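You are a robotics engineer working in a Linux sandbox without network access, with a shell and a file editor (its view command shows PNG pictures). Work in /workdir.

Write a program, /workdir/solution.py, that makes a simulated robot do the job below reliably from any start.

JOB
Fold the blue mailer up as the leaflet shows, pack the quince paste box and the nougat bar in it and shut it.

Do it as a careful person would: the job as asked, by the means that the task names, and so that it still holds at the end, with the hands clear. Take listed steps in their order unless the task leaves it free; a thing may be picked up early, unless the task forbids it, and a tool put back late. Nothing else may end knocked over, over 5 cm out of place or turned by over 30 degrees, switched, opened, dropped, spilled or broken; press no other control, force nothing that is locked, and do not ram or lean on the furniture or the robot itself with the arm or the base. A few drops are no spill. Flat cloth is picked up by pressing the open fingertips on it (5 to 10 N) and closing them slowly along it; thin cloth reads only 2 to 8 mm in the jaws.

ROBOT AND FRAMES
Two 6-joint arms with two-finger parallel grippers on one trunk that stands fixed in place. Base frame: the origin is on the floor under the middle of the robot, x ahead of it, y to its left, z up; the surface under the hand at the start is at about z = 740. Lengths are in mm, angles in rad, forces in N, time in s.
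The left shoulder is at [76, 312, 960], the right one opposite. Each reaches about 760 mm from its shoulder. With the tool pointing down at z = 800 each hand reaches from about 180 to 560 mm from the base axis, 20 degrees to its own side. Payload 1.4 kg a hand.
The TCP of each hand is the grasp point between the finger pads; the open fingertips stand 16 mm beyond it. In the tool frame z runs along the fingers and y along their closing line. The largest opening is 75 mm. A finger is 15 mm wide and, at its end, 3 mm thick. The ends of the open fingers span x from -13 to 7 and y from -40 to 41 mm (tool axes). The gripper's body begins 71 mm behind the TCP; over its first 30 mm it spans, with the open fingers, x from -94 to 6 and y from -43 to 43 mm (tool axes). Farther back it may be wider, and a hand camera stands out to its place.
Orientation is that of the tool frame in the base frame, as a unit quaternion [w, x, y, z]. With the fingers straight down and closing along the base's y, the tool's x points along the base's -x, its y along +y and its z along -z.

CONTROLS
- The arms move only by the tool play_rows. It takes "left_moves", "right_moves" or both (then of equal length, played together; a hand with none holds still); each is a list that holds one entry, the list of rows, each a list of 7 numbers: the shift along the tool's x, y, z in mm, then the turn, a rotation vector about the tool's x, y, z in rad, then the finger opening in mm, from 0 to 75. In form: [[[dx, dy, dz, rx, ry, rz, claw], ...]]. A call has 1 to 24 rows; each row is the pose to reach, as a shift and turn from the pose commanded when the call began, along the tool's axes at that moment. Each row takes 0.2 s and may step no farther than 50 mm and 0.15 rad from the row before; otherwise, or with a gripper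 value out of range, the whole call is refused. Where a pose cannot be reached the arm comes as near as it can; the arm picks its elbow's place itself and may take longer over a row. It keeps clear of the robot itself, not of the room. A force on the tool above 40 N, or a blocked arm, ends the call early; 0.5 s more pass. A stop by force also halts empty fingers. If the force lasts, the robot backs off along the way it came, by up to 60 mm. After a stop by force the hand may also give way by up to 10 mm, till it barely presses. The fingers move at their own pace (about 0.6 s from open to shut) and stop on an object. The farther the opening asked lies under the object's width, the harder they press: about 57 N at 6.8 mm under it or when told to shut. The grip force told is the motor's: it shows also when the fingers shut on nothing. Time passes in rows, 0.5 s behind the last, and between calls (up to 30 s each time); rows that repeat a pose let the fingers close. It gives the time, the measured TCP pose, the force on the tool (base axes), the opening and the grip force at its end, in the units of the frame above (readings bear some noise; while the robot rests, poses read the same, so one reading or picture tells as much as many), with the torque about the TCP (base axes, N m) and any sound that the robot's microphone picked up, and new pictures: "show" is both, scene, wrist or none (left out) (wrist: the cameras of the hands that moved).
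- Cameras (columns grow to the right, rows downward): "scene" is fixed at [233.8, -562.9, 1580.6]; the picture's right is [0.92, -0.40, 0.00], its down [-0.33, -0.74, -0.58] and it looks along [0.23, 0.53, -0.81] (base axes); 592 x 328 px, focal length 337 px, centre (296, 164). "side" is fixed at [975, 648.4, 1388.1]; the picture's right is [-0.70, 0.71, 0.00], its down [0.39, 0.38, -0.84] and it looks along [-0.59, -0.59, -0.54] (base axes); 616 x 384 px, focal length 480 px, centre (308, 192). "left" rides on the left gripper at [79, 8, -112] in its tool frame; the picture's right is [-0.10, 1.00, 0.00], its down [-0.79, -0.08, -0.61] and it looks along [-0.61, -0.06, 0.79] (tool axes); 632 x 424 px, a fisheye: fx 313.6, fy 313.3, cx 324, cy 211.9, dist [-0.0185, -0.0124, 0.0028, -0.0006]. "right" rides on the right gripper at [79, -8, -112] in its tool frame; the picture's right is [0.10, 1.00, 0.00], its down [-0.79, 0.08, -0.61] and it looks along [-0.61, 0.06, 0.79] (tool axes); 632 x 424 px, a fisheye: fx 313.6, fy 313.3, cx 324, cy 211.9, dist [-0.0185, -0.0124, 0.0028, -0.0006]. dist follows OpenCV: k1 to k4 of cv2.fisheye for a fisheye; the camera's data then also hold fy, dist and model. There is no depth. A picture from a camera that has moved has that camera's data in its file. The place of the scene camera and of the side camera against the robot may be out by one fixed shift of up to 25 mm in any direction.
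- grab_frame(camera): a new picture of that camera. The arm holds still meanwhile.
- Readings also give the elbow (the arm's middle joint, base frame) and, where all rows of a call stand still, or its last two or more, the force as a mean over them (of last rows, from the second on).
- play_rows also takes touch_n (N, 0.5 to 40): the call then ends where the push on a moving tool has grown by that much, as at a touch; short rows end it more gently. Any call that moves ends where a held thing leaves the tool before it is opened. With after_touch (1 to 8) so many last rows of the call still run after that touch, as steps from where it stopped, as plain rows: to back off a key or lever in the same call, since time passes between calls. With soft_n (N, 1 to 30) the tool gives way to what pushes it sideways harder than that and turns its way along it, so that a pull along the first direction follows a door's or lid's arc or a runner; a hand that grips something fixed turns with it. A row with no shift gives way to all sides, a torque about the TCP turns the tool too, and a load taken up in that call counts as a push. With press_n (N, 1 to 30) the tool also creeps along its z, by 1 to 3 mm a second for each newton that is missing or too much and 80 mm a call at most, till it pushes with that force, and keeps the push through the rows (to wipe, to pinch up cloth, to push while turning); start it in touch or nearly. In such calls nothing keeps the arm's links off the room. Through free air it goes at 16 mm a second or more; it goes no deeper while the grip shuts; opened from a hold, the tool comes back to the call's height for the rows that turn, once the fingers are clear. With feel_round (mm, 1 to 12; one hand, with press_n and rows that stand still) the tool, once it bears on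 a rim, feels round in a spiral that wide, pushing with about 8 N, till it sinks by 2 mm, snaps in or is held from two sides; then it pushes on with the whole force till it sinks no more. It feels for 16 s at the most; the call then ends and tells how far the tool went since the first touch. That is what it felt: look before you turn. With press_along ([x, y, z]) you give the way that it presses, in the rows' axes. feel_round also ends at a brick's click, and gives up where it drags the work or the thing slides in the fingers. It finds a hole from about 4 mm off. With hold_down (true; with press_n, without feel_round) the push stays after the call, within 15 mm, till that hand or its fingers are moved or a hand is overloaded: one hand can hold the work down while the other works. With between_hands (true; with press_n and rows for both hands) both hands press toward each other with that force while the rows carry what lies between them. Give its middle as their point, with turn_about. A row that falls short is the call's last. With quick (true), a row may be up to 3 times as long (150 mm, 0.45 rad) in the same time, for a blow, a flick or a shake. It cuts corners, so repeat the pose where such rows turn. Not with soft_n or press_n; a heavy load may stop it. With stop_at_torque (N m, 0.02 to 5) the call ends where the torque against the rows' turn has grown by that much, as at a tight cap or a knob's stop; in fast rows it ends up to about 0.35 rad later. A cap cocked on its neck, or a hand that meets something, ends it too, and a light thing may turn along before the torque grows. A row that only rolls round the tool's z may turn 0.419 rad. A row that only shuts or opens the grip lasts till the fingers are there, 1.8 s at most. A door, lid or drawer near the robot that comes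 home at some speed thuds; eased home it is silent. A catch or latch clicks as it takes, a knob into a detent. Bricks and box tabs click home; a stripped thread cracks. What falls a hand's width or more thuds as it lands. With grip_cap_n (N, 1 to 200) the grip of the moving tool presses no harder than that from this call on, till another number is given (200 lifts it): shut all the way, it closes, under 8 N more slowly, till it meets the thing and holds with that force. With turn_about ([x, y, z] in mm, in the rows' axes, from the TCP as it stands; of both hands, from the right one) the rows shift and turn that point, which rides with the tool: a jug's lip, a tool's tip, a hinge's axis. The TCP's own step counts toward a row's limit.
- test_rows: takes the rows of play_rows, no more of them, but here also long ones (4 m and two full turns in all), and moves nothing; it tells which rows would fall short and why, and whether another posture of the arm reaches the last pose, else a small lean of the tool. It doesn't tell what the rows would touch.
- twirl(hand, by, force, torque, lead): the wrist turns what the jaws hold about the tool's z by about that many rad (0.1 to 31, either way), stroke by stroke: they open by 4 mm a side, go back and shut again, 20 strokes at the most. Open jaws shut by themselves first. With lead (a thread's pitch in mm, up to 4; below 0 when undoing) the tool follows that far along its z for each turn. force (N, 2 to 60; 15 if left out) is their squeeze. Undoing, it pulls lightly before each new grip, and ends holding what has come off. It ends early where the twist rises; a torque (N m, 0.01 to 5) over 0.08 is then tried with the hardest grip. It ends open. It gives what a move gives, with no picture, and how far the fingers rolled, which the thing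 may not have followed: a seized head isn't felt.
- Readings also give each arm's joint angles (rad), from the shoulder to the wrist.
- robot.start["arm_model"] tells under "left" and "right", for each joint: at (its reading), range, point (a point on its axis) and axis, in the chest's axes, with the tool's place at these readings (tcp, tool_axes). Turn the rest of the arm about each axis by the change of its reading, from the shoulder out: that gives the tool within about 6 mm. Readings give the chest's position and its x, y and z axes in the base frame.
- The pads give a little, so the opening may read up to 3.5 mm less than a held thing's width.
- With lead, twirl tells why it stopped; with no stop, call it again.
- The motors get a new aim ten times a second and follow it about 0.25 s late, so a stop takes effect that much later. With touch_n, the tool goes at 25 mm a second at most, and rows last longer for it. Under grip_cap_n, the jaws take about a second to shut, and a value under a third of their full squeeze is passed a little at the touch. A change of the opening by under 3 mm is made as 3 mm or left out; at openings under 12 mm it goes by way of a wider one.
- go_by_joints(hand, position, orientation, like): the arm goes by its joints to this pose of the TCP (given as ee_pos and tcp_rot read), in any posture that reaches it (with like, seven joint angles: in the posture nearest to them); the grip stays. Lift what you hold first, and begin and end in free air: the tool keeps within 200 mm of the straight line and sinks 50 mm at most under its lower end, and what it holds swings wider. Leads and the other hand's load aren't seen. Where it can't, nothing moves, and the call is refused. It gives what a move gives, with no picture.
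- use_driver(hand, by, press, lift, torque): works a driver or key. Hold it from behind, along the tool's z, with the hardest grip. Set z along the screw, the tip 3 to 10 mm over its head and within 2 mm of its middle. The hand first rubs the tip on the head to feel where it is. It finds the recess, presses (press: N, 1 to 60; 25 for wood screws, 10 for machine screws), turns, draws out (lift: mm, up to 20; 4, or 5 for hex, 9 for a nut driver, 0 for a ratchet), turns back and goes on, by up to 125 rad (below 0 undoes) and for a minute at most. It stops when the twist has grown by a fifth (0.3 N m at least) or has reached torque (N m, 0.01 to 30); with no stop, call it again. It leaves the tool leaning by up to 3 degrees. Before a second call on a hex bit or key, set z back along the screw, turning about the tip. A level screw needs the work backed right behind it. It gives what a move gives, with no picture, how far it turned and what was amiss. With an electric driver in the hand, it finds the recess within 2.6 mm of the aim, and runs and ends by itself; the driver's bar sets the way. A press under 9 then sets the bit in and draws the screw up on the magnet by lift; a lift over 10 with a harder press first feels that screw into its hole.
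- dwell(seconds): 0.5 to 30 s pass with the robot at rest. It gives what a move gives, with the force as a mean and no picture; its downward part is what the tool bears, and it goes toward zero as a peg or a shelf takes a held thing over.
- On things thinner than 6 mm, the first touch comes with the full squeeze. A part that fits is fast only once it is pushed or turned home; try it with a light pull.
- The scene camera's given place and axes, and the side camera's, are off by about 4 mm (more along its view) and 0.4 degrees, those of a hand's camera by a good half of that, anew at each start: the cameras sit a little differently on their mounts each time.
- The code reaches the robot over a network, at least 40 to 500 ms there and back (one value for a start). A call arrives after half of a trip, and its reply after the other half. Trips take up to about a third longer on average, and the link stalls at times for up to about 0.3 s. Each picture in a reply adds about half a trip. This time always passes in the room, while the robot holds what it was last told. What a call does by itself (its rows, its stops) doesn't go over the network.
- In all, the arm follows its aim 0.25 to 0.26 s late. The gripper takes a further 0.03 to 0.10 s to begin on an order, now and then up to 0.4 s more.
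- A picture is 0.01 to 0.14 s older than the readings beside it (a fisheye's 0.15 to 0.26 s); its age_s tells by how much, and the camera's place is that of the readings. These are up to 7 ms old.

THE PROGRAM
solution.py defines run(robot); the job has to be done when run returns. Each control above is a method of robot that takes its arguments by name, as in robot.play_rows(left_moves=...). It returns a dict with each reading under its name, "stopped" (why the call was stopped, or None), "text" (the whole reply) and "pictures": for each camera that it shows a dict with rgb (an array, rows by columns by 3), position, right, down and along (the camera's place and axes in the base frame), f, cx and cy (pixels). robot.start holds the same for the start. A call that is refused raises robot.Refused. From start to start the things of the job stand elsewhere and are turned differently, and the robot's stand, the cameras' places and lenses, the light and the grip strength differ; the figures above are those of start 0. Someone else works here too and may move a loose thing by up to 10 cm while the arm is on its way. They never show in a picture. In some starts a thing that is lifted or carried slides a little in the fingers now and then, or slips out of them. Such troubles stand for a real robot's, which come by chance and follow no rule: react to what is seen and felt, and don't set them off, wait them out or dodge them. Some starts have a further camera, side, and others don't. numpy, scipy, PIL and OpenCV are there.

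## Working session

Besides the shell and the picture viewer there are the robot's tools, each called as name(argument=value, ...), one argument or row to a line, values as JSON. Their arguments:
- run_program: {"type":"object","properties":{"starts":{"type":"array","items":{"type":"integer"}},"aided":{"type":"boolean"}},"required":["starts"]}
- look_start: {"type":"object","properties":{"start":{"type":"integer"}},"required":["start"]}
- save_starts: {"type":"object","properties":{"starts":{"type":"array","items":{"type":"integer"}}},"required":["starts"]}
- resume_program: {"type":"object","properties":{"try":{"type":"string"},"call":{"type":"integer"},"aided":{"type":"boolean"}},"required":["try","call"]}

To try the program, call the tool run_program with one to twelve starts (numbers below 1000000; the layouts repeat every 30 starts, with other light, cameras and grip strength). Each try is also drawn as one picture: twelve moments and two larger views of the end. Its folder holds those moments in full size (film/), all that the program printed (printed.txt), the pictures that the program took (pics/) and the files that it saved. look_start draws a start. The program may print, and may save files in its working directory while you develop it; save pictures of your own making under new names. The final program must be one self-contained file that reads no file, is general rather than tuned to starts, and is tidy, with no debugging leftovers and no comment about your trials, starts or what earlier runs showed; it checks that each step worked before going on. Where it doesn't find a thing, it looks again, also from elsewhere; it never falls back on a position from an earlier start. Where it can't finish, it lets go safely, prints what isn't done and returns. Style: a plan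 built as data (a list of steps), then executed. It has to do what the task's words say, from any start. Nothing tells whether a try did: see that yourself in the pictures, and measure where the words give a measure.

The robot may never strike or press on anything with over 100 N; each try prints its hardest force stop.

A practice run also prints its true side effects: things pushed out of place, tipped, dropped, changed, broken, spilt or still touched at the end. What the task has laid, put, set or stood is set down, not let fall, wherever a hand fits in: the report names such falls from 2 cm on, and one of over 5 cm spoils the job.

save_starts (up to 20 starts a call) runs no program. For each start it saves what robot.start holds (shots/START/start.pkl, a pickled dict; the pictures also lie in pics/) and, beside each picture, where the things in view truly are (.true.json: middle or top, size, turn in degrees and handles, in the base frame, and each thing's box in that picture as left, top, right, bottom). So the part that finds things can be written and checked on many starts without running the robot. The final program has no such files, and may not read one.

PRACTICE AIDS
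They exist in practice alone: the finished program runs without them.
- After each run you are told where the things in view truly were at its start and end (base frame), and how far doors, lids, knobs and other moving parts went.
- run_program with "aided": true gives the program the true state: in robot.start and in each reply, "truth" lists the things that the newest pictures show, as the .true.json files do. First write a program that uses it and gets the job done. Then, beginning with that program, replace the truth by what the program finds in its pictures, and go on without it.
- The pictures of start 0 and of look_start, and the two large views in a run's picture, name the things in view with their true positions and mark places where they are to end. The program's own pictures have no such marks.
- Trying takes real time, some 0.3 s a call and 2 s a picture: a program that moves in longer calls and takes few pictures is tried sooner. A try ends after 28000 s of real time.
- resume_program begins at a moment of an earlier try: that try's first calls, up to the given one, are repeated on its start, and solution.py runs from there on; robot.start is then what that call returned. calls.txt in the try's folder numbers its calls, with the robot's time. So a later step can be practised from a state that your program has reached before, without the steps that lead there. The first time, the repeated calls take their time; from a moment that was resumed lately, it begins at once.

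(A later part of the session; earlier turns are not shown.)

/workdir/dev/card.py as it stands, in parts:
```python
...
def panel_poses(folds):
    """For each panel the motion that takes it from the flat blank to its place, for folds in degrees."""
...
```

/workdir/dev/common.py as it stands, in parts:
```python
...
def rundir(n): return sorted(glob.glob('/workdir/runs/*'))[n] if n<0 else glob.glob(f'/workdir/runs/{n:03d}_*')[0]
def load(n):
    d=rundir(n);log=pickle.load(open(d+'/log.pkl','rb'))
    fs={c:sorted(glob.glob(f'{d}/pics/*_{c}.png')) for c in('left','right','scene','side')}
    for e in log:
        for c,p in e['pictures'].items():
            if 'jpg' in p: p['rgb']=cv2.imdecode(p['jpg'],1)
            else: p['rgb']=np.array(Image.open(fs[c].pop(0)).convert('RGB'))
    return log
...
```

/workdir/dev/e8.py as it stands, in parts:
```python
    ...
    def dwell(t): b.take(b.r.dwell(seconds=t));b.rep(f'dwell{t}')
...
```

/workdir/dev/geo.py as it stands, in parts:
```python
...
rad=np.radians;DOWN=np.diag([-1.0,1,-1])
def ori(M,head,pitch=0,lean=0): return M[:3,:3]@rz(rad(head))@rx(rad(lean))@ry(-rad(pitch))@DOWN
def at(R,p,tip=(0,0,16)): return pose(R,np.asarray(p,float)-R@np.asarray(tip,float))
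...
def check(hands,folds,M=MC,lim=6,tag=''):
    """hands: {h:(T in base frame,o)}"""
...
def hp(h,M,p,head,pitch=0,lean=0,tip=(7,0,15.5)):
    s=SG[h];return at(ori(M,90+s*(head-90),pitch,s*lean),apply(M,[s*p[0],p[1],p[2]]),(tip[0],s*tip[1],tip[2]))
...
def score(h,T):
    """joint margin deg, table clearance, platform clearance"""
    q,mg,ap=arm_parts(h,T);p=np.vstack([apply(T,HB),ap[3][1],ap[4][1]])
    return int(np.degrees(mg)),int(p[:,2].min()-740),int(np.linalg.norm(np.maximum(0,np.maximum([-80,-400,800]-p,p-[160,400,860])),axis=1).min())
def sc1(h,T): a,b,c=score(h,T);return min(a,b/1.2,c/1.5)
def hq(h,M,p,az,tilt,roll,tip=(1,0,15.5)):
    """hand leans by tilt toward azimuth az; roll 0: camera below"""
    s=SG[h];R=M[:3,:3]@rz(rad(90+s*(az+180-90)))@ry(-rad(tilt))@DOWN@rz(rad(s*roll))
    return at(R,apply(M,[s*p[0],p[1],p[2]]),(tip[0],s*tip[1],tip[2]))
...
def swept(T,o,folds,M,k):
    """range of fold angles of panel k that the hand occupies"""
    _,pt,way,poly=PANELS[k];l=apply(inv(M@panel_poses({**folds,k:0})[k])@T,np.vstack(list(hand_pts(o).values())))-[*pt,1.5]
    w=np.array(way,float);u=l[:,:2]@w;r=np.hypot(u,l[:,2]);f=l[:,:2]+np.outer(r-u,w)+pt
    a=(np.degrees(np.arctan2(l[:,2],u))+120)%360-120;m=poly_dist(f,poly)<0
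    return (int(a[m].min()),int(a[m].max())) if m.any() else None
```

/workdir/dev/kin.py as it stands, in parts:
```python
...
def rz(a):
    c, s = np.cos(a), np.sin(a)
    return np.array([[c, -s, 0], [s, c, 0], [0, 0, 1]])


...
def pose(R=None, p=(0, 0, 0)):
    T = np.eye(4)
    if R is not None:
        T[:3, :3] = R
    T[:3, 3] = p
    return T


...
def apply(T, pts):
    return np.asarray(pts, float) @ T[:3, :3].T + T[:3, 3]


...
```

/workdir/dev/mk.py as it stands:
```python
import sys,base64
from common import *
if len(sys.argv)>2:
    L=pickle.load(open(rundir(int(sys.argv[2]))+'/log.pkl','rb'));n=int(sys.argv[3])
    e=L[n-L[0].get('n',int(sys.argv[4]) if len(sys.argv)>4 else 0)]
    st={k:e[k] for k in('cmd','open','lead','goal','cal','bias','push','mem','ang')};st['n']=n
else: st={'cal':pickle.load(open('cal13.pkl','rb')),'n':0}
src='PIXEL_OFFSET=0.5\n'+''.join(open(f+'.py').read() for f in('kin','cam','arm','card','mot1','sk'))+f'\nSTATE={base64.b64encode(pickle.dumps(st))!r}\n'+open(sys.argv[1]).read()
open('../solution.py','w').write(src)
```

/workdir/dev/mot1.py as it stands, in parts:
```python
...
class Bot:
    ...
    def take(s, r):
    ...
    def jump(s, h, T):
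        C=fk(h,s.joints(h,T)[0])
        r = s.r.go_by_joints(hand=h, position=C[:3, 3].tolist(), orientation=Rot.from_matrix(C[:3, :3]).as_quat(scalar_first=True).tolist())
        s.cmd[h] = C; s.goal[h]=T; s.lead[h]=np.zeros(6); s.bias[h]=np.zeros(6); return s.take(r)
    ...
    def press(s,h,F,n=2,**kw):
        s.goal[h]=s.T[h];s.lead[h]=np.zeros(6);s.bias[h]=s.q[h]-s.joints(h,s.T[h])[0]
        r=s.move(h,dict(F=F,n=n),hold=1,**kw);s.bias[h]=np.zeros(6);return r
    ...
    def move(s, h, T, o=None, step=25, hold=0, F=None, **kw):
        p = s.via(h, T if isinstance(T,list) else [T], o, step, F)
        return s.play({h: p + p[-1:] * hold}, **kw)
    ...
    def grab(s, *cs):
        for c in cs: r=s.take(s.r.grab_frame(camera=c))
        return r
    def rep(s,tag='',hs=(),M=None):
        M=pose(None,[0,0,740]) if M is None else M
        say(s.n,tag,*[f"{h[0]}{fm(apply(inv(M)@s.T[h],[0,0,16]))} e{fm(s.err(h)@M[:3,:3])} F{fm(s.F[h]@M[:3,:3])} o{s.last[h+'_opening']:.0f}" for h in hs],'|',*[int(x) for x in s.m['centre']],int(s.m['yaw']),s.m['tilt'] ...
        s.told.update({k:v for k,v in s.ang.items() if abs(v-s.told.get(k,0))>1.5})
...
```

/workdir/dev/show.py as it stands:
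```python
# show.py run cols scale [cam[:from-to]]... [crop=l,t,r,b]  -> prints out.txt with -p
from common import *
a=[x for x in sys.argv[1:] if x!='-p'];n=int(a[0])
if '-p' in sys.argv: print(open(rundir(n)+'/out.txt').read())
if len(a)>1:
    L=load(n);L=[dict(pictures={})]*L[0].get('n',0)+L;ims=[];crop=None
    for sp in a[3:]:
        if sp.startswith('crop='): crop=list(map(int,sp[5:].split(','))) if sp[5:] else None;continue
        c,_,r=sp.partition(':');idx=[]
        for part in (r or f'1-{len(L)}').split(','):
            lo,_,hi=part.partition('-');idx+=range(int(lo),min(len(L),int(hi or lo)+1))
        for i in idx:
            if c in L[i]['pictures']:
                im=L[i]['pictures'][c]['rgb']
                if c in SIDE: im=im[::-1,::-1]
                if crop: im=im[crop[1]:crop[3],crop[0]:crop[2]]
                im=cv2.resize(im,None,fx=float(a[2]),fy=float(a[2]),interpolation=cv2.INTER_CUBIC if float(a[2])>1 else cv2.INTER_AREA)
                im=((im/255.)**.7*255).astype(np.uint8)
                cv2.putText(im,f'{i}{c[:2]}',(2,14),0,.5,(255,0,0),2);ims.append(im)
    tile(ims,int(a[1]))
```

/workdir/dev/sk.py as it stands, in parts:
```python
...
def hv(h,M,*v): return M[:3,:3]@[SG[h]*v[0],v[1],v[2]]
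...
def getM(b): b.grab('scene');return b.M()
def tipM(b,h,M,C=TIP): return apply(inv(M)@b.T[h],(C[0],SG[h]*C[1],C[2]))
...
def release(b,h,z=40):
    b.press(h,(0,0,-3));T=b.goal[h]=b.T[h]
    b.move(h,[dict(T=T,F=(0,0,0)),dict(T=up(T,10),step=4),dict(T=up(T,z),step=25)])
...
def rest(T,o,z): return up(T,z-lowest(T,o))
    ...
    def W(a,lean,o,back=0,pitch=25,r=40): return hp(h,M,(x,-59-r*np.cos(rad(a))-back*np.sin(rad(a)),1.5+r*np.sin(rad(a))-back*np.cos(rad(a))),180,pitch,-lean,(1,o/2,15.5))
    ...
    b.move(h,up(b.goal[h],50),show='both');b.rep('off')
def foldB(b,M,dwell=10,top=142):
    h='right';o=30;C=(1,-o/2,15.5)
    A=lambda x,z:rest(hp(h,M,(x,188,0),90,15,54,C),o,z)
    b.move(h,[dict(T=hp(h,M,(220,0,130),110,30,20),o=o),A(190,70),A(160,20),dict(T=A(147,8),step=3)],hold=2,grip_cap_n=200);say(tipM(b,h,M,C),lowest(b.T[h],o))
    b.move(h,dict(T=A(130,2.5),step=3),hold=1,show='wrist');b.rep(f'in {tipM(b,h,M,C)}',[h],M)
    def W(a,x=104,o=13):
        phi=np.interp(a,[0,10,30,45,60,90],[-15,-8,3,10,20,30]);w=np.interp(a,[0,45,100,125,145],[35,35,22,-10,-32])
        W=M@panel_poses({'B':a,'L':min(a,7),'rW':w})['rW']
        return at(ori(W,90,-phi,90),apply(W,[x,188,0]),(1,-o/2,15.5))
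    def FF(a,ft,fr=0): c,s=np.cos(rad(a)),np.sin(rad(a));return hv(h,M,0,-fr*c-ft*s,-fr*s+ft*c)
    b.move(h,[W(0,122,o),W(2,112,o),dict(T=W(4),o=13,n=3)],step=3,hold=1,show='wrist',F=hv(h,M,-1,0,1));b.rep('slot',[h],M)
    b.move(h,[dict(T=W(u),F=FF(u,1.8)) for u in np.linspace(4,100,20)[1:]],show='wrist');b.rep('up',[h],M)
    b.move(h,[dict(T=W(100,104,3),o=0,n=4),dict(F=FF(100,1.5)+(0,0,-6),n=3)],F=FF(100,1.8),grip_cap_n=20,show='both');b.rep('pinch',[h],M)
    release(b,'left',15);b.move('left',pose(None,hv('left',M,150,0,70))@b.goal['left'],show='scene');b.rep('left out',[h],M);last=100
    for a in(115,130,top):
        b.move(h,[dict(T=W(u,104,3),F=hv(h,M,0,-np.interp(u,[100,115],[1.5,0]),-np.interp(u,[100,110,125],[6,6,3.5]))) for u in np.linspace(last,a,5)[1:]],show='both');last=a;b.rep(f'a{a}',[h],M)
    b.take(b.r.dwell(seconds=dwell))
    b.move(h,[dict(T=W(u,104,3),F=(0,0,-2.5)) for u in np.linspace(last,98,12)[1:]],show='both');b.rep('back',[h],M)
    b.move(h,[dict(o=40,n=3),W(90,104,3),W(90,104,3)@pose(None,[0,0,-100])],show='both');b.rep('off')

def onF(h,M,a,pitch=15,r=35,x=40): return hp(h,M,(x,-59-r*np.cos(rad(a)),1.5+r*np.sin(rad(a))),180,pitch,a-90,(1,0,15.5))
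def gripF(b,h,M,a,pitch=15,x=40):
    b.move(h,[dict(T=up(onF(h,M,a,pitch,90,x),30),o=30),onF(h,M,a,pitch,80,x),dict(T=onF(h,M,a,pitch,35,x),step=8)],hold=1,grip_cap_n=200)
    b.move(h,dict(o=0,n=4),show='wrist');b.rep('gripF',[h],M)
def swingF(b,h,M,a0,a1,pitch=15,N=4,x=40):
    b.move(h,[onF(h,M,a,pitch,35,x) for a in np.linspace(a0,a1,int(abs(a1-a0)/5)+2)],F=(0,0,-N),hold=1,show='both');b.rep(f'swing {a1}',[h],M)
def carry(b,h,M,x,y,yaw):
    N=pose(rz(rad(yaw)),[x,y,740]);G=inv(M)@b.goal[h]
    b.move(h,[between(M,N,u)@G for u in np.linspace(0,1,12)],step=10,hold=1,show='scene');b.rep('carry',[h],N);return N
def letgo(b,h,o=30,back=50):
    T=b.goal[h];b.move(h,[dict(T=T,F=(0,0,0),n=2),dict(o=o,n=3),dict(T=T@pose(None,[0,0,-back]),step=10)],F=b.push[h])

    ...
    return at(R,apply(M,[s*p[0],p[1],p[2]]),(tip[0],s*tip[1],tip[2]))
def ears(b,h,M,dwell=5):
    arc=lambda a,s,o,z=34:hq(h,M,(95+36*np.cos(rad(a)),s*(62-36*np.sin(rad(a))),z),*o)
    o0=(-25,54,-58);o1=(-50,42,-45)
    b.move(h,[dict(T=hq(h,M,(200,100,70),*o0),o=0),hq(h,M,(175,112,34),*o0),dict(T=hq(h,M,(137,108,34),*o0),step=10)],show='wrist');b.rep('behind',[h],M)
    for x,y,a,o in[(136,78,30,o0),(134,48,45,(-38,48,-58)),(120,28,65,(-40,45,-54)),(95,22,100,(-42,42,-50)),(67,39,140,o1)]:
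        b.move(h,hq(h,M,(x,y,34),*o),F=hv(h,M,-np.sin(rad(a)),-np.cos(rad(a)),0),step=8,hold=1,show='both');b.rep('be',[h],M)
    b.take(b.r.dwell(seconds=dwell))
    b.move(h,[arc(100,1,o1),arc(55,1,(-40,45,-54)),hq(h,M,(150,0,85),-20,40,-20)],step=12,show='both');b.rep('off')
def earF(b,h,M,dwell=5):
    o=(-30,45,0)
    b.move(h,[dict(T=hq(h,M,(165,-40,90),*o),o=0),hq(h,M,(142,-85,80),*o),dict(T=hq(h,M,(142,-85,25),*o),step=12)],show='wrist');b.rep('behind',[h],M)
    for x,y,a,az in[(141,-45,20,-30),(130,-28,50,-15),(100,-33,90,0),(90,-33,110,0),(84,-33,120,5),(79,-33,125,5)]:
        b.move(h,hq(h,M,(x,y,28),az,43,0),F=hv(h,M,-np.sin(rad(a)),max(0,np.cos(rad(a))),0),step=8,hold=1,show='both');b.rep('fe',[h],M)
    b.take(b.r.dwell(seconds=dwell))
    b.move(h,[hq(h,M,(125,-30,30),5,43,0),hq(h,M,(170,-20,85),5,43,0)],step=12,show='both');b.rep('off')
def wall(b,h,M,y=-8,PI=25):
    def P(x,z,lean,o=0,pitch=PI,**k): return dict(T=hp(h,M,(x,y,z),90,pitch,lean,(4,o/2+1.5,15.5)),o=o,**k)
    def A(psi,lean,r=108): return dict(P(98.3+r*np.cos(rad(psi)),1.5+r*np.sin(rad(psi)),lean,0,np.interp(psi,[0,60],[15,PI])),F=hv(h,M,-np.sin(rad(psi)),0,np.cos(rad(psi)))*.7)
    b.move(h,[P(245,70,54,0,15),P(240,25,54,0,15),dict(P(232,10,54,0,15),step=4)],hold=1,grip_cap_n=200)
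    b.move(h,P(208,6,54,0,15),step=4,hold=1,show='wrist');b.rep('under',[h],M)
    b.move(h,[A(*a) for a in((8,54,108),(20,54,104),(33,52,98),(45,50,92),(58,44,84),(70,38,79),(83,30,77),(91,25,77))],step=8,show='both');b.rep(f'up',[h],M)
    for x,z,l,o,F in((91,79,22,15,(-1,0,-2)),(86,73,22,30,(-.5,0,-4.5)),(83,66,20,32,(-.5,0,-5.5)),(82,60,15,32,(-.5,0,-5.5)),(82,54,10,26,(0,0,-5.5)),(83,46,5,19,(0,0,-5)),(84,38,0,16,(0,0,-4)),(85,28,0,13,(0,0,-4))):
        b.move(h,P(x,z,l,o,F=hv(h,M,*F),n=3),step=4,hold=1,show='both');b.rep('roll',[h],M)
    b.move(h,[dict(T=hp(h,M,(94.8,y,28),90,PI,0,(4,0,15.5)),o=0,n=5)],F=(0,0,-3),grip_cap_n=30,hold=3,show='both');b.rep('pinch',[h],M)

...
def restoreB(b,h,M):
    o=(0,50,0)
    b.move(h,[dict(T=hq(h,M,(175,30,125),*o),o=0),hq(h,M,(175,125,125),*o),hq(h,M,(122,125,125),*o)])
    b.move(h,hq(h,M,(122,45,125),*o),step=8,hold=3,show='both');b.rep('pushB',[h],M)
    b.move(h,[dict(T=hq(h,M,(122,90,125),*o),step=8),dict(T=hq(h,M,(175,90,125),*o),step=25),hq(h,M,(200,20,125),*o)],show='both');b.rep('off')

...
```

```bash
cd /workdir/dev
cat > g5.py <<'E'
from geo import *
M=pose(rz(rad(-91)),[400,10,740]);f=dict(F=88,B=85,rfe=85,rbe=85)
def onF(h,M,a,pitch=15,r=35,x=40): return hp(h,M,(x,-59-r*np.cos(rad(a)),1.5+r*np.sin(rad(a))),180,pitch,a-90,(1,0,15.5))
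L=(onF('left',M,88,33,35,60),3);h='right'
for p,o in(((79,-33,26),(5,43,0)),((65,-35,26),(5,43,0)),((62,-38,26),(12,43,0)),((62,-38,26),(12,43,-15)),((62,-38,26),(12,43,15)),((62,38,26),(-15,45,0)),((62,38,26),(-25,45,0)),((62,38,26),(-25,45,-15)),((62,38,26),(-25,45,15)),((67,39,34),(-50,42,-45))):
    T=hq(h,M,p,*o);k='rfe' if p[1]<0 else 'rbe';s=swept(T,0,f,M,k);check({'left':L,h:(T,0)},{**f,k:s[1]+3},M,10,f'{p}{o}{s}')
E
python3 g5.py
```

```text
(79, -33, 26)(5, 43, 0)(29, 137) L q[-31, 23, 127, 11, 117, 56] m48 f+tip/F:X30 f+/F:X18 f+/lfe:9 f-tip/F:X30 f-/F:X17 f-/lfe:9 R q[24, 30, 122, 10, 50, -63] m48 f+tip/rfe:1 f+/rfe:X1 f-tip/rfe:5 f-/rfe:5 || 67
(65, -35, 26)(5, 43, 0)(45, 151) L q[-31, 23, 127, 11, 117, 56] m48 f+tip/F:X30 f+/F:X18 f+/lfe:9 f-tip/F:X30 f-/F:X17 f-/lfe:9 R q[27, 30, 122, 8, 51, -60] m49 f+tip/rfe:0 f+/rfe:0 f-tip/rfe:5 f-/rfe:5 || 53
(62, -38, 26)(12, 43, 0)(54, 157) L q[-31, 23, 127, 11, 117, 56] m48 f+tip/F:X30 f+/F:X18 f+/lfe:9 f-tip/F:X30 f-/F:X17 f-/lfe:9 R q[27, 33, 117, 16, 49, -69] m47 f+tip/rfe:0 f+/rfe:0 f-tip/rfe:5 f-/rfe:5 || 49
(62, -38, 26)(12, 43, -15)(47, 165) L q[-31, 23, 127, 11, 117, 56] m48 f+tip/F:X30 f+/F:X18 f+/lfe:9 f-tip/F:X30 f-/F:X17 f-/lfe:9 R q[27, 31, 120, 14, 49, -84] m34 f+tip/F:9 f+tip/rfe:1 f+/F:4 f+/rfe:X1 f-tip/rfe:6 f-/rfe:6 || 50
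(62, -38, 26)(12, 43, 15)(71, 151) L q[-31, 23, 127, 11, 117, 56] m48 f+tip/F:X30 f+/F:X18 f+/lfe:9 f-tip/F:X30 f-/F:X17 f-/lfe:9 R q[26, 35, 114, 18, 49, -55] m47 f+tip/rfe:X12 f+/rfe:1 f-tip/rfe:3 f-/rfe:6 || 48
(62, 38, 26)(-15, 45, 0)(54, 153) L q[-31, 23, 127, 11, 117, 56] m48 f+tip/F:X30 f+/F:X18 f+/lfe:9 f-tip/F:X30 f-/F:X17 f-/lfe:9 R q[24, 35, 116, -4, 57, -40] m55 f+tip/rbe:4 f+/rbe:5 f-tip/rbe:0 f-/L:6 f-/rbe:0 body/L:X22 body/T:6 body/rW:X26 || 73
(62, 38, 26)(-25, 45, 0)(64, 153) L q[-31, 23, 127, 11, 117, 56] m48 f+tip/F:X30 f+/F:X18 f+/lfe:9 f-tip/F:X30 f-/F:X17 f-/lfe:9 R q[26, 34, 121, -13, 64, -29] m54 f+tip/rbe:4 f+/rbe:4 f-tip/rbe:0 f-/L:4 f-/rbe:0 body/L:X16 body/rW:X9 || 69
(62, 38, 26)(-25, 45, -15)(70, 150) L q[-31, 23, 127, 11, 117, 56] m48 f+tip/F:X30 f+/F:X18 f+/lfe:9 f-tip/F:X30 f-/F:X17 f-/lfe:9 R q[27, 33, 123, -15, 65, -43] m52 f+tip/rbe:2 f+/rbe:6 f-tip/rbe:0 f-/rbe:2 || 55
(62, 38, 26)(-25, 45, 15)(62, 159) L q[-31, 23, 127, 11, 117, 56] m48 f+tip/F:X30 f+/F:X18 f+/lfe:9 f-tip/F:X30 f-/F:X17 f-/lfe:9 R q[24, 35, 119, -11, 63, -16] m56 f+tip/rbe:5 f+/L:0 f+/rbe:5 f-tip/rbe:1 f-/B:8 f-/L:X32 f-/rbe:X1 f-/rW:X2 body/L:X11 body/rW:X24 || 87
(67, 39, 34)(-50, 42, -45)(101, 146) L q[-31, 23, 127, 11, 117, 56] m48 f+tip/F:X30 f+/F:X18 f+/lfe:9 f-tip/F:X30 f-/F:X17 f-/lfe:9 R q[36, 30, 128, -20, 88, -47] m47 f+tip/rbe:2 f+/rbe:8 f-tip/rbe:X15 f-/rbe:5 || 32
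```

```bash
cd /workdir/dev; python3 - <<'E'
s=open('sk.py').read()
a=s.index('def ears(');b=s.index('def wall(')
s=s[:a]+'''def ears(b,h,M,dwell=5):
    o0=(-25,54,-58);o1=(-32,44,-20)
    b.move(h,[dict(T=hq(h,M,(200,100,70),*o0),o=0),hq(h,M,(175,108,32),*o0),dict(T=hq(h,M,(137,104,32),*o0),step=10)],show='wrist');b.rep('behind',[h],M)
    P=[(135,74,32,30,o0),(132,46,32,45,(-38,48,-58)),(118,28,30,65,(-40,45,-50)),(95,24,28,100,(-36,44,-35)),(75,30,27,125,o1),(62,38,27,150,o1)]
    for x,y,z,a,o in P:
        b.move(h,hq(h,M,(x,y,z),*o),F=hv(h,M,-np.sin(rad(a)),-np.cos(rad(a)),0),step=8,hold=1,show='wrist');b.rep('be',[h],M)
    b.take(b.r.dwell(seconds=dwell))
    b.move(h,[hq(h,M,p[:3],*p[4]) for p in P[4:1:-1]]+[hq(h,M,(150,0,85),-20,40,-20)],step=12,show='both');b.rep('off')
def earF(b,h,M,dwell=5):
    o=(-30,45,0)
    b.move(h,[dict(T=hq(h,M,(165,-40,90),*o),o=0),hq(h,M,(140,-95,80),*o),dict(T=hq(h,M,(140,-95,27),*o),step=12)],show='wrist');b.rep('behind',[h],M)
    for x,y,a,az in[(139,-45,20,-30),(128,-28,50,-15),(100,-28,90,0),(78,-30,120,5),(64,-37,150,10)]:
        b.move(h,hq(h,M,(x,y,27),az,43,0),F=hv(h,M,-np.sin(rad(a)),np.cos(rad(a)),0),step=8,hold=1,show='wrist');b.rep('fe',[h],M)
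    b.take(b.r.dwell(seconds=dwell))
    b.move(h,[hq(h,M,(80,-30,27),5,43,0),hq(h,M,(125,-30,30),5,43,0),hq(h,M,(170,-20,85),5,43,0)],step=12,show='both');b.rep('off')
'''+s[b:]
s=s.replace("b.rep(f'up',[h],M)\n    for x,z,l,o,F","b.rep(f'up',[h],M);assert b.ang[h[0]+'O']>70\n    for x,z,l,o,F")
s=s.replace("b.rep('up',[h],M)\n    b.move(h,[dict(T=W(100","b.rep('up',[h],M);assert b.ang['B']>70\n    b.move(h,[dict(T=W(100")
open('sk.py','w').write(s)
E
cat > e14.py <<'E'
def exp(b):
    h='left';b.jump('right',b.goal['right']);M=getM(b)
    foldB(b,M,15,148)
    M=getM(b);gripF(b,h,M,b.ang['F'],33,60);swingF(b,h,M,b.ang['F'],87,33,N=2,x=60);M=carry(b,h,M,400,10,-91)
    b.press(h,(0,0,-12));b.rep('hold',[h],M)
    ears(b,'right',getM(b),12);earF(b,'right',getM(b),12);restoreB(b,'right',getM(b))
    h='right';M=getM(b);wall(b,h,M)
    letgo(b,h,40,80);b.grab('scene',h);b.rep('off')
E
python3 mk.py e14.py 37 128
```

```text
(no output)
```

resume_program(
  try="037_start13",
  call=128,
  aided=true,
)

```text
start 13: the program ran to its end; ended at 546 s after 7 calls; force stops 0; side effects: pk box is still touched; picture: runs/038_start13/film.png
truly, at the start (base frame, mm): blue mailer middle [440.0, -37.0, 741.0], turned -93.0 degrees; quince paste box middle [431.0, 290.0, 749.0], turned 40.0 degrees; blue mailer inside top [444.0, -37.0, 743.0], turned -93.0 degrees; nougat bar middle [467.0, -312.0, 748.0], turned 39.0 degrees; blue mailer left front ear middle [357.0, 89.0, 741.0], turned to -0.0 degrees (shut 90.0, open 0.0); blue mailer left wall top middle [449.0, 128.0, 741.0], turned to 0.0 degrees (shut 90.0, open 0.0); blue mailer left outer wall middle [447.0, 93.0, 741.0], turned to -0.0 degrees (shut 90.0, open 0.0); blue mailer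 left inner wall middle [451.0, 162.0, 741.0], turned to 0.0 degrees (shut 90.0, open 0.0); blue mailer front wall middle [350.0, -32.0, 741.0], turned to 0.0 degrees (shut 90.0, open 0.0); blue mailer left back ear middle [535.0, 79.0, 741.0], turned to 0.0 degrees (shut 90.0, open 0.0); blue mailer right front ear middle [344.0, -153.0, 741.0], turned to -0.0 degrees (shut 90.0, open 0.0); blue mailer back wall middle [530.0, -42.0, 741.0], turned to -0.0 degrees (shut 90.0, open 0.0); blue mailer right outer wall middle [433.0, -167.0, 741.0], turned to -0.0 degrees (shut 90.0, open 0.0); blue mailer left lid wing middle [626.0, 63.0, 741.0], turned to 0.0 degrees (shut 90.0, open 0.0); blue mailer right inner wall middle [429.0, -236.0, 741.0], turned to 0.0 degrees (shut 90.0, open 0.0); blue mailer right wall top middle [431.0, -201.0, 741.0], turned to 0.0 degrees (shut 90.0, open 0.0)
truly, at the end (base frame, mm): blue mailer middle [413.0, 100.0, 741.0], turned -100.0 degrees; quince paste box middle [396.0, 433.0, 749.0], turned 0.0 degrees; blue mailer inside top [417.0, 100.0, 743.0], turned -100.0 degrees; nougat bar middle [467.0, -312.0, 748.0], turned 39.0 degrees; blue mailer front wall middle [354.0, 111.0, 773.0], turned to 89.0 degrees (shut 90.0, open 0.0); blue mailer left front ear middle [368.0, 230.0, 772.0], turned to -15.2 degrees (shut 90.0, open 0.0); blue mailer left outer wall middle [435.0, 229.0, 742.0], turned to 0.5 degrees (shut 90.0, open 0.0); blue mailer right front ear middle [327.0, -7.0, 772.0], turned to -15.2 degrees (shut 90.0, open 0.0); blue mailer right outer wall middle [390.0, -28.0, 742.0], turned to 0.0 degrees (shut 90.0, open 0.0); blue mailer back wall middle [499.0, 86.0, 755.0], turned to 26.1 degrees (shut 90.0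, open 0.0); blue mailer right wall top middle [385.0, -62.0, 742.0], turned to 0.6 degrees (shut 90.0, open 0.0); blue mailer right inner wall middle [379.0, -94.0, 752.0], turned to 18.4 degrees (shut 90.0, open 0.0); blue mailer right back ear middle [477.0, -34.0, 755.0], turned to 0.1 degrees (shut 90.0, open 0.0); blue mailer left wall top middle [441.0, 263.0, 742.0], turned to 0.7 degrees (shut 90.0, open 0.0); blue mailer left back ear middle [518.0, 205.0, 755.0], turned to 0.6 degrees (shut 90.0, open 0.0); blue mailer left inner wall middle [446.0, 295.0, 753.0], turned to 19.5 degrees (shut 90.0, open 0.0)
truly, parts that move: blue mailer left front ear turns from 90 (shut) to 0 (open) degrees: -0 at the start, -15.2 to -0 on the way, -15.2 at the end; blue mailer left wall top turns from 90 (shut) to 0 (open) degrees: 0 at the start, 0 to 0.7 on the way, 0.7 at the end; blue mailer left outer wall turns from 90 (shut) to 0 (open) degrees: -0 at the start, -0 to 0.6 on the way, 0.5 at the end; blue mailer left inner wall turns from 90 (shut) to 0 (open) degrees: 0 at the start, 0 to 19.5 on the way, 19.5 at the end; blue mailer front wall turns from 90 (shut) to 0 (open) degrees: 0 at the start, 0 to 90.6 on the way, 89 at the end; blue mailer left back ear turns from 90 (shut) to 0 (open) degrees: 0 at the start, 0 to 0.6 on the way, 0.6 at the end; blue mailer right front ear turns from 90 (shut) to 0 (open) degrees: -0 at the start, -15.2 to -0 on the way, -15.2 at the end; blue mailer back wall turns from 90 (shut) to 0 (open) degrees: -0 at the start, -0 to 26.6 on the way, 26.1 at the end
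```

```bash
cd /workdir/dev; python3 show.py -1 -p
```

```text
[146.8 188.   13. ] 9.696524151116819
133 in [131.3 187.6   6.4] r(122,189,18) e(1,0,1) F(0,-2,1) o30 | 413 100 741 -100 0 lfe-15 lI20 F89 rfe-15 rI18 rW11
134 slot r(100,185,26) e(3,-2,-3) F(1,1,-1) o13 | 413 100 741 -100 0 B4 L2 rW32
135 up r(105,4,108) e(5,-14,-16) F(0,0,0) o13 | 413 100 741 -100 0 B27
AssertionError [358, 498, 421]
```

```bash
cd /workdir/dev; cat > g6.py <<'E'
from geo import *
h='right'
def W(M,a,phi,w,x=100,o=3,y=190):
    W=M@panel_poses({'B':a,'L':min(a/2,6),'rW':w})['rW']
    return at(ori(W,90,-phi,90),apply(W,[x,y,0]),(1,-o/2,15.5))
path=((0,35),(10,28),(25,20),(45,15),(70,10),(100,5),(125,-15),(148,-35))
for cx,cy,yaw in((410,120,-100),(400,100,-110),(400,60,-110),(400,130,-110)):
  M=pose(rz(rad(yaw)),[cx,cy,740])
  for p in(0,10,20): print(cx,cy,yaw,p,[score(h,W(M,a,p,w))[0] for a,w in path],min(score(h,W(M,a,p,w))[1] for a,w in path),min(score(h,W(M,a,p,w))[2] for a,w in path),sc1('left',hp('left',M,(30,-20,3),180,30)))
M=pose(rz(rad(-110)),[400,100,740])
for a,w in path: check({h:(W(M,a,10,w),3)},dict(F=88,B=a,L=min(a/2,6),rW=w,rI=19),M,12)
E
python3 g6.py | cut -c1-200
```

```text
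410 120 -100 0 [23, 38, 36, 36, 15, -4, 25, 15] 22 87 35
410 120 -100 10 [-20, 24, 31, 33, 36, 19, 34, 21] 13 73 35
410 120 -100 20 [-46, -21, 23, 32, 39, 39, 33, 26] 1 58 35
400 100 -110 0 [43, 43, 40, 22, 4, -15, 7, 27] 22 43 27
400 100 -110 10 [36, 36, 36, 40, 30, 8, 22, 26] 13 39 27
400 100 -110 20 [-6, 32, 32, 37, 47, 27, 24, 27] 1 27 27
400 60 -110 0 [40, 40, 38, 23, 2, -19, 7, 22] 22 42 33
400 60 -110 10 [34, 34, 32, 35, 31, 7, 17, 20] 13 39 33
400 60 -110 20 [-8, 30, 29, 34, 42, 22, 18, 20] 1 27 33
400 130 -110 0 [45, 46, 40, 23, 5, -11, 8, 32] 22 44 21
400 130 -110 10 [37, 39, 39, 43, 30, 10, 23, 31] 13 39 21
400 130 -110 20 [-6, 33, 34, 40, 51, 31, 28, 33] 1 27 21
 R q[10, 71, 64, 22, 38, 36] m36 f+tip/table:10 f+tip/L:11 f+tip/rW:X25 f+/rW:X25 f-tip/table:5 f-tip/L:12 f-tip/rW:X26 f-/table:9 f-/rW:X25 body/table:13
 R q[10, 59, 85, -3, 39, 34] m37 f+tip/L:11 f+tip/rW:X26 f+/rW:X25 f-tip/L:12 f-tip/rW:X26 f-/rW:X25
 R q[11, 51, 101, -24, 39, 30] m37 f+tip/L:12 f+tip/rW:X26 f+/rW:X24 f-tip/L:12 f-tip/rW:X26 f-/rW:X25
 R q[14, 40, 117, -41, 42, 20] m40 f+tip/L:12 f+tip/rW:X26 f+/rW:X24 f-tip/rW:X26 f-/rW:X25
 R q[20, 30, 134, -58, 48, 3] m30 f+tip/L:12 f+tip/rW:X25 f+/rW:X24 f-tip/rW:X26 f-/rW:X25
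 R q[32, 28, 151, -79, 60, -21] m9 f+tip/rW:X26 f+/rW:X25 f-tip/rW:X26 f-/rW:X25
 R q[37, 24, 153, -65, 54, -55] m22 f+tip/rW:X24 f+/rW:X18 f-tip/L:12 f-tip/rW:X26 f-/rW:X25
 R q[48, 20, 148, -39, 67, -83] m26 f+tip/F:7 f+tip/L:12 f+tip/rfe:8 f+tip/rW:X26 f+/rW:X25 f-tip/F:11 f-tip/L:11 f-tip/rW:X26 f-/rW:X25
```

```bash
cd /workdir/dev; python3 - <<'E'
s=open('sk.py').read()
a=s.index('def foldB(');b=s.index('def onF(')
s=s[:a]+'''def foldB(b,M,dwell=10,top=142):
    h='right';o=30;C=(1,-o/2,15.5);Y=192
    A=lambda x,z:rest(hp(h,M,(x,Y,0),90,5,54,C),o,z)
    b.move(h,[dict(T=hp(h,M,(220,0,130),110,30,20),o=o),A(190,70),A(160,20),dict(T=A(147,8),step=3)],hold=2,grip_cap_n=200)
    b.move(h,dict(T=A(130,2.5),step=3),hold=1,show='wrist');b.rep(f'in {tipM(b,h,M,C)}',[h],M)
    def W(a,x=100,o=3):
        phi=np.interp(a,[0,10,30,70],[-5,0,8,20]);w=np.interp(a,[4,12,25,45,70,100,125,148],[35,28,20,15,8,-3,-18,-35])
        W=M@panel_poses({'B':a,'L':min(a/2,6),'rW':w})['rW']
        return at(ori(W,90,-phi,90),apply(W,[x,Y,0]),(1,-o/2,15.5))
    def FF(a,ft,fr=0): c,s=np.cos(rad(a)),np.sin(rad(a));return hv(h,M,0,-fr*c-ft*s,-fr*s+ft*c)
    b.move(h,[W(0,122,o),W(2,108,o),dict(T=W(4,97,14),o=14,n=3),dict(T=W(4),o=0,n=6)],step=3,hold=1,show='wrist',F=hv(h,M,-1,0,1),grip_cap_n=14);b.rep('slot',[h],M);last=4
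    for a in(30,65,100):
        b.move(h,[dict(T=W(u),F=FF(u,2)) for u in np.linspace(last,a,8)[1:]],show='wrist');b.rep('up',[h],M);last=a
    assert b.ang['B']>70
    b.move(h,[dict(F=FF(100,1.5)+(0,0,-6),n=3)],F=FF(100,2),grip_cap_n=25,show='both');b.rep('pinch',[h],M)
    release(b,'left',15);b.move('left',pose(None,hv('left',M,190,0,60))@b.goal['left'],show='scene');b.rep('left out',[h],M);last=100
    for a in(115,130,top):
        b.move(h,[dict(T=W(u),F=hv(h,M,0,-np.interp(u,[100,115],[1.5,0]),-np.interp(u,[100,110,125],[6,6,3.5]))) for u in np.linspace(last,a,5)[1:]],show='both');last=a;b.rep(f'a{a}',[h],M)
    b.take(b.r.dwell(seconds=dwell))
    b.move(h,[dict(T=W(u),F=(0,0,-3)) for u in np.linspace(last,94,12)[1:]],show='both');b.rep('back',[h],M)
    b.move(h,[dict(o=40,n=3),W(86),W(86)@pose(None,[0,0,-100])],show='both');b.rep('off')

'''+s[b:]
open('sk.py','w').write(s)
E
python3 mk.py e14.py 37 128
```

```text
(no output)
```

resume_program(
  try="037_start13",
  call=128,
  aided=true,
)

```text
start 13: the program ran to its end; ended at 694 s after 64 calls; force stops 0; side effects: pk box front is still touched; picture: runs/039_start13/film.png
truly, at the start (base frame, mm): blue mailer middle [440.0, -37.0, 741.0], turned -93.0 degrees; quince paste box middle [431.0, 290.0, 749.0], turned 40.0 degrees; blue mailer inside top [444.0, -37.0, 743.0], turned -93.0 degrees; nougat bar middle [467.0, -312.0, 748.0], turned 39.0 degrees; blue mailer left front ear middle [357.0, 89.0, 741.0], turned to -0.0 degrees (shut 90.0, open 0.0); blue mailer left wall top middle [449.0, 128.0, 741.0], turned to 0.0 degrees (shut 90.0, open 0.0); blue mailer left outer wall middle [447.0, 93.0, 741.0], turned to -0.0 degrees (shut 90.0, open 0.0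); blue mailer left inner wall middle [451.0, 162.0, 741.0], turned to 0.0 degrees (shut 90.0, open 0.0); blue mailer front wall middle [350.0, -32.0, 741.0], turned to 0.0 degrees (shut 90.0, open 0.0); blue mailer left back ear middle [535.0, 79.0, 741.0], turned to 0.0 degrees (shut 90.0, open 0.0); blue mailer right front ear middle [344.0, -153.0, 741.0], turned to -0.0 degrees (shut 90.0, open 0.0); blue mailer back wall middle [530.0, -42.0, 741.0], turned to -0.0 degrees (shut 90.0, open 0.0); blue mailer right outer wall middle [433.0, -167.0, 741.0], turned to -0.0 degrees (shut 90.0, open 0.0); blue mailer left lid wing middle [626.0, 63.0, 741.0], turned to 0.0 degrees (shut 90.0, open 0.0); blue mailer right inner wall middle [429.0, -236.0, 741.0], turned to 0.0 degrees (shut 90.0, open 0.0); blue mailer right wall top middle [431.0, -201.0, 741.0], turned to 0.0 degrees (shut 90.0, open 0.0)
truly, at the end (base frame, mm): blue mailer middle [395.0, 13.0, 742.0], turned -91.0 degrees; quince paste box middle [396.0, 433.0, 749.0], turned 0.0 degrees; blue mailer inside top [399.0, 13.0, 743.0], turned -91.0 degrees; nougat bar middle [467.0, -312.0, 748.0], turned 39.0 degrees; blue mailer left front ear middle [330.0, 135.0, 771.0], turned to -15.1 degrees (shut 90.0, open 0.0); blue mailer right inner wall middle [394.0, -97.0, 812.0], turned to 60.0 degrees (shut 90.0, open 0.0); blue mailer front wall middle [335.0, 14.0, 773.0], turned to 87.8 degrees (shut 90.0, open 0.0); blue mailer right front ear middle [360.0, -81.0, 773.0], turned to 89.5 degrees (shut 90.0, open 0.0); blue mailer right wall top middle [393.0, -124.0, 794.0], turned to 40.9 degrees (shut 90.0, open 0.0); blue mailer left outer wall middle [397.0, 143.0, 742.0], turned to 0.0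 degrees (shut 90.0, open 0.0); blue mailer right outer wall middle [393.0, -105.0, 766.0], turned to 51.3 degrees (shut 90.0, open 0.0); blue mailer right lid wing middle [462.0, -98.0, 862.0], turned to -7.9 degrees (shut 90.0, open 0.0); blue mailer right back ear middle [432.0, -83.0, 776.0], turned to 86.9 degrees (shut 90.0, open 0.0); blue mailer left wall top middle [398.0, 178.0, 742.0], turned to 0.6 degrees (shut 90.0, open 0.0); blue mailer left back ear middle [462.0, 134.0, 771.0], turned to -1.3 degrees (shut 90.0, open 0.0); blue mailer back wall middle [460.0, 12.0, 773.0], turned to 80.1 degrees (shut 90.0, open 0.0)
truly, parts that move: blue mailer left front ear turns from 90 (shut) to 0 (open) degrees: -0 at the start, -15.2 to -0 on the way, -15.1 at the end; blue mailer left wall top turns from 90 (shut) to 0 (open) degrees: 0 at the start, 0 to 0.7 on the way, 0.6 at the end; blue mailer left outer wall turns from 90 (shut) to 0 (open) degrees: -0 at the start, -0 to 0.6 on the way, 0 at the end; blue mailer left inner wall turns from 90 (shut) to 0 (open) degrees: 0 at the start, 0 to 19.5 on the way, 19.5 at the end; blue mailer front wall turns from 90 (shut) to 0 (open) degrees: 0 at the start, 0 to 89 on the way, 87.8 at the end; blue mailer left back ear turns from 90 (shut) to 0 (open) degrees: 0 at the start, -1.6 to 0.6 on the way, -1.3 at the end; blue mailer right front ear turns from 90 (shut) to 0 (open) degrees: -0 at the start, -15.2 to 156.5 on the way, 89.5 at the end; blue mailer back wall turns from 90 (shut) to 0 (open) degrees: -0 at the start, -0 to 89.6 on the way, 80.1 at the end
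```

```bash
cd /workdir/dev; python3 show.py -1 -p
```

```text
133 in [131.1 192.5   7.3] r(122,194,19) e(1,0,2) F(1,-4,1) o30 | 413 100 741 -100 0 lfe-15 lI20 F89 rfe-15 rI18 rW12
134 slot r(95,190,19) e(-2,-2,-1) F(0,0,0) o2 | 413 100 741 -100 0 B4 L2 rW34
135 up r(98,168,69) e(-1,0,-9) F(-2,3,-3) o3 | 413 100 741 -100 0 B25 L9 rW20
136 up r(100,106,119) e(1,0,-7) F(-1,2,-3) o3 | 413 100 741 -100 0 B63 L6 rW11
137 up r(110,39,126) e(11,10,-5) F(3,6,1) o6 | 404 103 741 -110 0 B76 L19 rW-2
138 pinch r(111,40,125) e(12,11,-7) F(0,6,4) o6 | 404 103 741 -110 0 B74 L21 T-2
141 left out r(105,27,124) e(5,-2,-8) F(0,2,4) o2 | 400 111 743 -110 1 F79 L30 rW-11
142 a115 r(101,-2,121) e(2,0,0) F(0,0,5) o2 | 381 108 742 -101 0 B87 L33
143 a130 r(96,-30,109) e(-2,-1,7) F(0,0,4) o2 | 380 112 741 -97 0 B104 rW-18
144 a148 r(90,-60,79) e(-7,-5,7) F(0,-2,7) o2 | 389 119 741 -96 0 B136 L19 rW-30
146 back r(100,42,127) e(0,0,-7) F(0,-1,2) o2 | 407 106 742 -102 0 lbe-2 B84 L16 rW-4
147 off | 408 106 741 -103 0 B80 rW-9
150 gripF l(-57,-68,33) e(2,-2,-3) F(-1,0,2) o2 | 405 107 741 -102 0
151 swing 87 l(-59,-61,33) e(0,0,-3) F(0,-1,1) o2 | 409 107 742 -102 0 F87
152 carry l(-60,-64,35) e(-1,-3,-2) F(-1,0,1) o2 | 396 12 742 -91 1 B78
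153 hold l(-62,-66,32) e(-2,-2,-3) F(-1,1,10) o2 | 395 13 742 -91 0
155 behind r(140,100,28) e(4,-3,-4) F(2,-1,3) o0 | 395 14 742 -91 0 rbe-2
156 be r(139,73,31) e(5,-1,-1) F(2,2,-1) o0 | 395 14 742 -91 0 B89 L14 rbe18
157 be r(129,43,33) e(-2,-3,1) F(1,2,0) o0 | 395 14 742 -91 0 rbe52
158 be r(116,29,32) e(-1,1,2) F(1,1,-1) o0 | 395 14 742 -91 0 rbe74
159 be r(93,24,28) e(-1,-1,-1) F(1,-1,2) o0 | 395 14 742 -91 0 B78 rbe101
160 be r(71,32,29) e(-3,2,1) F(1,-1,1) o0 | 395 14 742 -91 0 B71 rbe130
161 be r(59,42,31) e(-2,4,3) F(2,-1,1) o0 | 395 14 742 -91 0 B69 rbe148
163 off | 395 14 742 -91 0 rbe88
165 behind r(144,-106,19) e(5,-11,-8) F(1,0,1) o0 | 395 14 742 -91 0
166 fe r(133,-45,28) e(-5,-1,1) F(0,-3,1) o0 | 395 14 742 -91 0 rfe29
167 fe r(127,-24,27) e(0,3,0) F(1,-2,0) o0 | 395 14 742 -91 0 rfe55
168 fe r(100,-27,26) e(1,1,-1) F(2,-1,0) o0 | 395 14 742 -91 0 rfe91
169 fe r(78,-28,26) e(1,2,-1) F(1,0,0) o0 | 395 14 742 -91 0 rfe129
170 fe r(65,-40,26) e(2,-3,-2) F(1,-1,0) o0 | 395 14 742 -91 0 rfe156
172 off | 395 13 742 -91 0 rfe94
175 pushB r(123,49,122) e(2,4,-3) F(1,3,-1) o0 | 395 13 742 -91 0 B90 rW-0
176 off | 395 13 742 -91 0 B80 rW-8
179 under r(210,-9,3) e(1,-5,-2) F(2,0,2) o0 | 395 13 742 -91 0
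180 up r(94,-1,84) e(-4,3,5) F(2,-1,2) o0 | 395 13 741 -91 0 rO90 rI25 rT5
181 roll r(99,-1,80) e(-1,3,3) F(2,-2,4) o15 | 395 13 741 -91 0 rI32 rT9 rbe91
182 roll r(100,0,70) e(-1,4,2) F(1,-1,8) o30 | 395 13 741 -91 0 rI44 rT30
183 roll r(99,0,63) e(-1,4,2) F(1,0,7) o33 | 395 14 741 -91 0 rT59 rbe93
184 roll r(92,0,59) e(-7,4,2) F(0,-1,5) o33 | 395 14 741 -91 0 rO89 rT69 rbe95
185 roll r(90,-1,53) e(-6,4,0) F(0,-1,5) o27 | 395 14 741 -91 0 rI59 rT75 rbe91
186 roll r(92,-1,47) e(-2,4,1) F(0,-1,5) o18 | 395 13 741 -91 0 rfe91 B82 rI85
187 roll r(93,-1,39) e(-1,3,-1) F(1,0,3) o15 | 395 13 741 -91 0 rI96
188 roll r(93,-1,37) e(0,4,8) F(1,-1,11) o13 | 395 13 741 -91 0 rO90 rI102 rT71
189 pinch r(95,0,37) e(0,4,8) F(0,-1,10) o9 | 395 13 741 -91 0 rI109
192 off | 395 13 742 -91 0 rfe90 B80 rO51 rI60 rT41 rbe87
```

```bash
cd /workdir/dev; cat > t2.py <<'E'
from common import *
def mom(run,h,k,lo,hi,y):
    L=pickle.load(open(rundir(run)+'/log.pkl','rb'));s=''
    for e in L:
        for t in e.get('truth',[]):
            if t['name']=='blue mailer': M=pose(rz(np.radians(t['yaw'])),t['centre'])
        if lo<=e['n']<=hi and h+'_ee_pos' in e and e[h+'_opening']<12:
            F=np.array(e[h+'_contact_force']);m=np.array(e[h+'_ft_torque'])+np.cross((e[h+'_ee_pos']-apply(M,[0,y,0]))/1000,F)
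            s+=f" {e['n']}:{e['ang'].get(k,0):.0f}={m@M[:3,0]:.2f}"
    print(run,s)
mom(23,'left','F',0,80,-59);mom(30,'left','F',95,120,-59);mom(39,'right','B',134,147,59);mom(27,'right','B',95,106,59);mom(36,'right','B',120,128,59)
E
python3 t2.py; python3 show.py 39 3 .7 right:136-144
```

```text
23  67:65=1.90 68:65=0.85 69:65=-0.13 71:65=-0.02 73:65=-0.04 74:89=0.17 75:88=0.00 76:141=0.87 77:144=0.51 78:86=-0.00
30  95:143=0.73 96:144=0.55 97:144=0.47 98:144=0.48 99:144=0.46 100:101=0.03 102:90=-0.00 103:89=0.06 104:145=1.08 105:149=0.56 106:100=-0.05 108:90=0.01 109:90=-0.02 110:148=1.19 111:156=0.38 112:101=-0.03 114:90=-0.00 115:90=-0.01
39  134:4=-0.12 135:25=-0.65 136:63=-0.46 137:76=-1.40 138:74=-1.38 139:73=-1.23 140:72=-0.42 141:74=-0.21 142:87=-0.13 143:104=-0.19 144:136=-0.36 145:136=-0.21 146:84=0.13
27  95:5=-0.35 96:91=-0.19 97:96=-0.06 98:96=-0.07 99:96=0.01 100:96=0.02 101:111=-0.25 102:131=-0.35 103:138=-0.52 104:139=-0.43 105:94=0.26
36  120:5=-0.40 121:84=-0.70 122:93=-0.01 123:93=0.02 124:93=-0.13 125:93=-0.07 126:111=-0.27 127:129=-0.21 128:139=-0.66
```

View /workdir/dev/m.png

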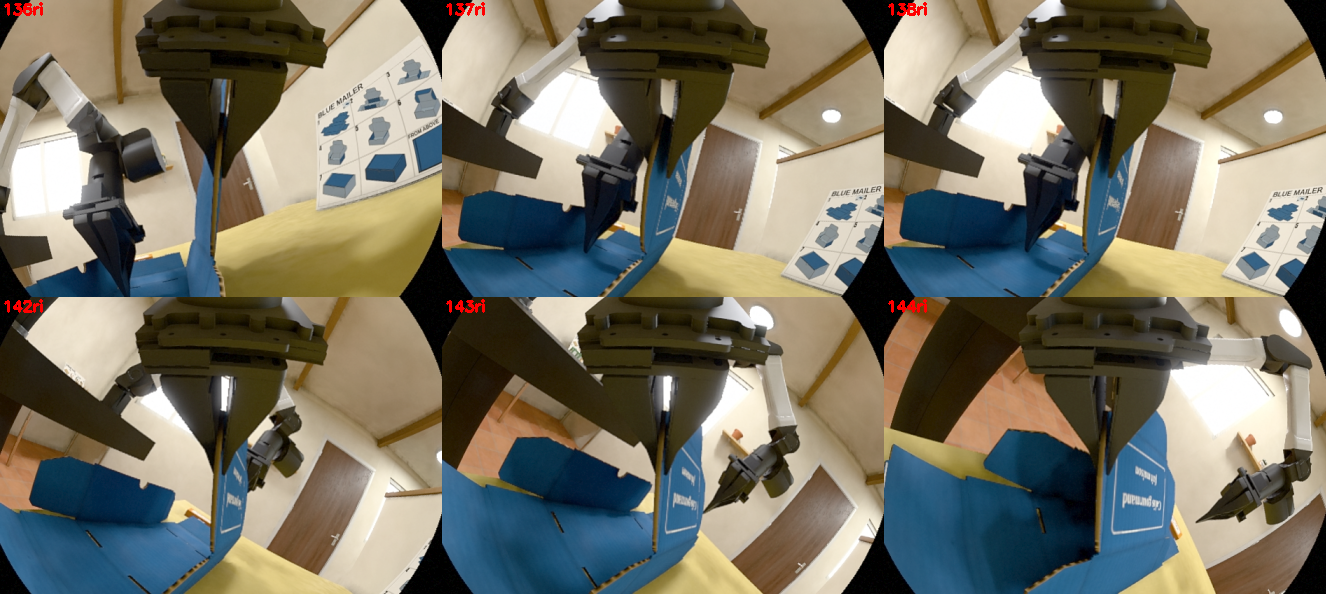

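```bash
cd /workdir/dev; cat > g6.py <<'E'
from geo import *
h='left'
M=pose(rz(rad(-100)),[413,100,740]);M2=pose(rz(rad(-110)),[404,103,740])
check({h:(hp(h,M,(30,-24,3),180,30),0)},dict(F=88,B=76,L=19),M2,25)
for p,hd,pi,l in(((45,-15),180,38,0),((45,-10),180,38,-18),((45,-10),200,38,-10),((45,-10),160,38,-10),((45,-10),160,42,0),((30,-5),160,40,-10)):
  check({h:(hp(h,M,(*p,3),hd,pi,l),0)},dict(F=88,B=103,L=7,lfe=-15,lI=20),M,20,f'{p,hd,pi,l}')
E
python3 g6.py | sed 's/f.tip\/table:[0-9]*//g;s/f.\/table:[0-9]*//g;s/f.\(tip\)*\/base:[X0-9]*//g'
```

```text
 L q[-19, 36, 112, 27, 120, 79] m39         f-/F:14 body/F:14 cam/table:55 cam/lfe:12 w4/L:14 w4/T:14 w4/lW:14
((45, -15), 180, 38, 0) L q[-13, 38, 110, 30, 128, 86] m32     f+/L:12     body/F:8 body/B:18 body/L:X52 body/T:13 body/lfe:10 body/lbe:20 body/lW:X14 motor/L:X15 motor/T:X2 motor/lW:X13 cam/table:35 w3/T:0 w4/L:4 w4/T:6 w4/lW:X9
((45, -10), 180, 38, -18) L q[-13, 30, 130, 0, 127, 86] m32         f-/F:8 f-/lfe:9 body/table:55 body/F:X1 body/lfe:X3 cam/table:26 cam/lI:15 w4/L:6 w4/T:3 w4/lW:7
((45, -10), 200, 38, -10) L q[-12, 40, 107, 37, 129, 113] m5         f-/F:19 body/F:15 body/B:17 body/L:X29 body/T:8 body/lfe:16 body/lW:X19 motor/L:X2 motor/T:4 motor/lW:X13 cam/table:30 cam/lbe:11 cam/lI:18 stalk/lW:12 w3/T:1 w4/L:6 w4/T:10 w4/lW:X7
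((45, -10), 160, 38, -10) L q[-16, 29, 131, -7, 120, 60] m44     f+/L:18     f-/F:3 f-/lfe:12 body/F:3 body/L:X36 body/T:8 body/lfe:13 body/lW:19 cam/table:30 cam/lfe:4 w4/L:7 w4/T:X11 w4/lW:14
((45, -10), 160, 42, 0) L q[-12, 33, 122, 6, 128, 61] m50     f+/L:2     f-/F:12 f-/L:19 f-/lfe:13 body/F:4 body/L:X43 body/T:13 body/lfe:9 body/lW:X4 motor/L:9 motor/T:14 motor/lW:8 cam/table:25 cam/lfe:4 cam/lI:13 stalk/table:57 w4/L:9 w4/T:12 w4/lW:2
((30, -5), 160, 40, -10) L q[-18, 30, 131, -9, 121, 58] m44     f+/L:14     f-/F:6 body/F:0 body/L:X40 body/T:9 cam/table:25 cam/lfe:X7 w4/L:5 w4/T:X24 w4/lW:11
```

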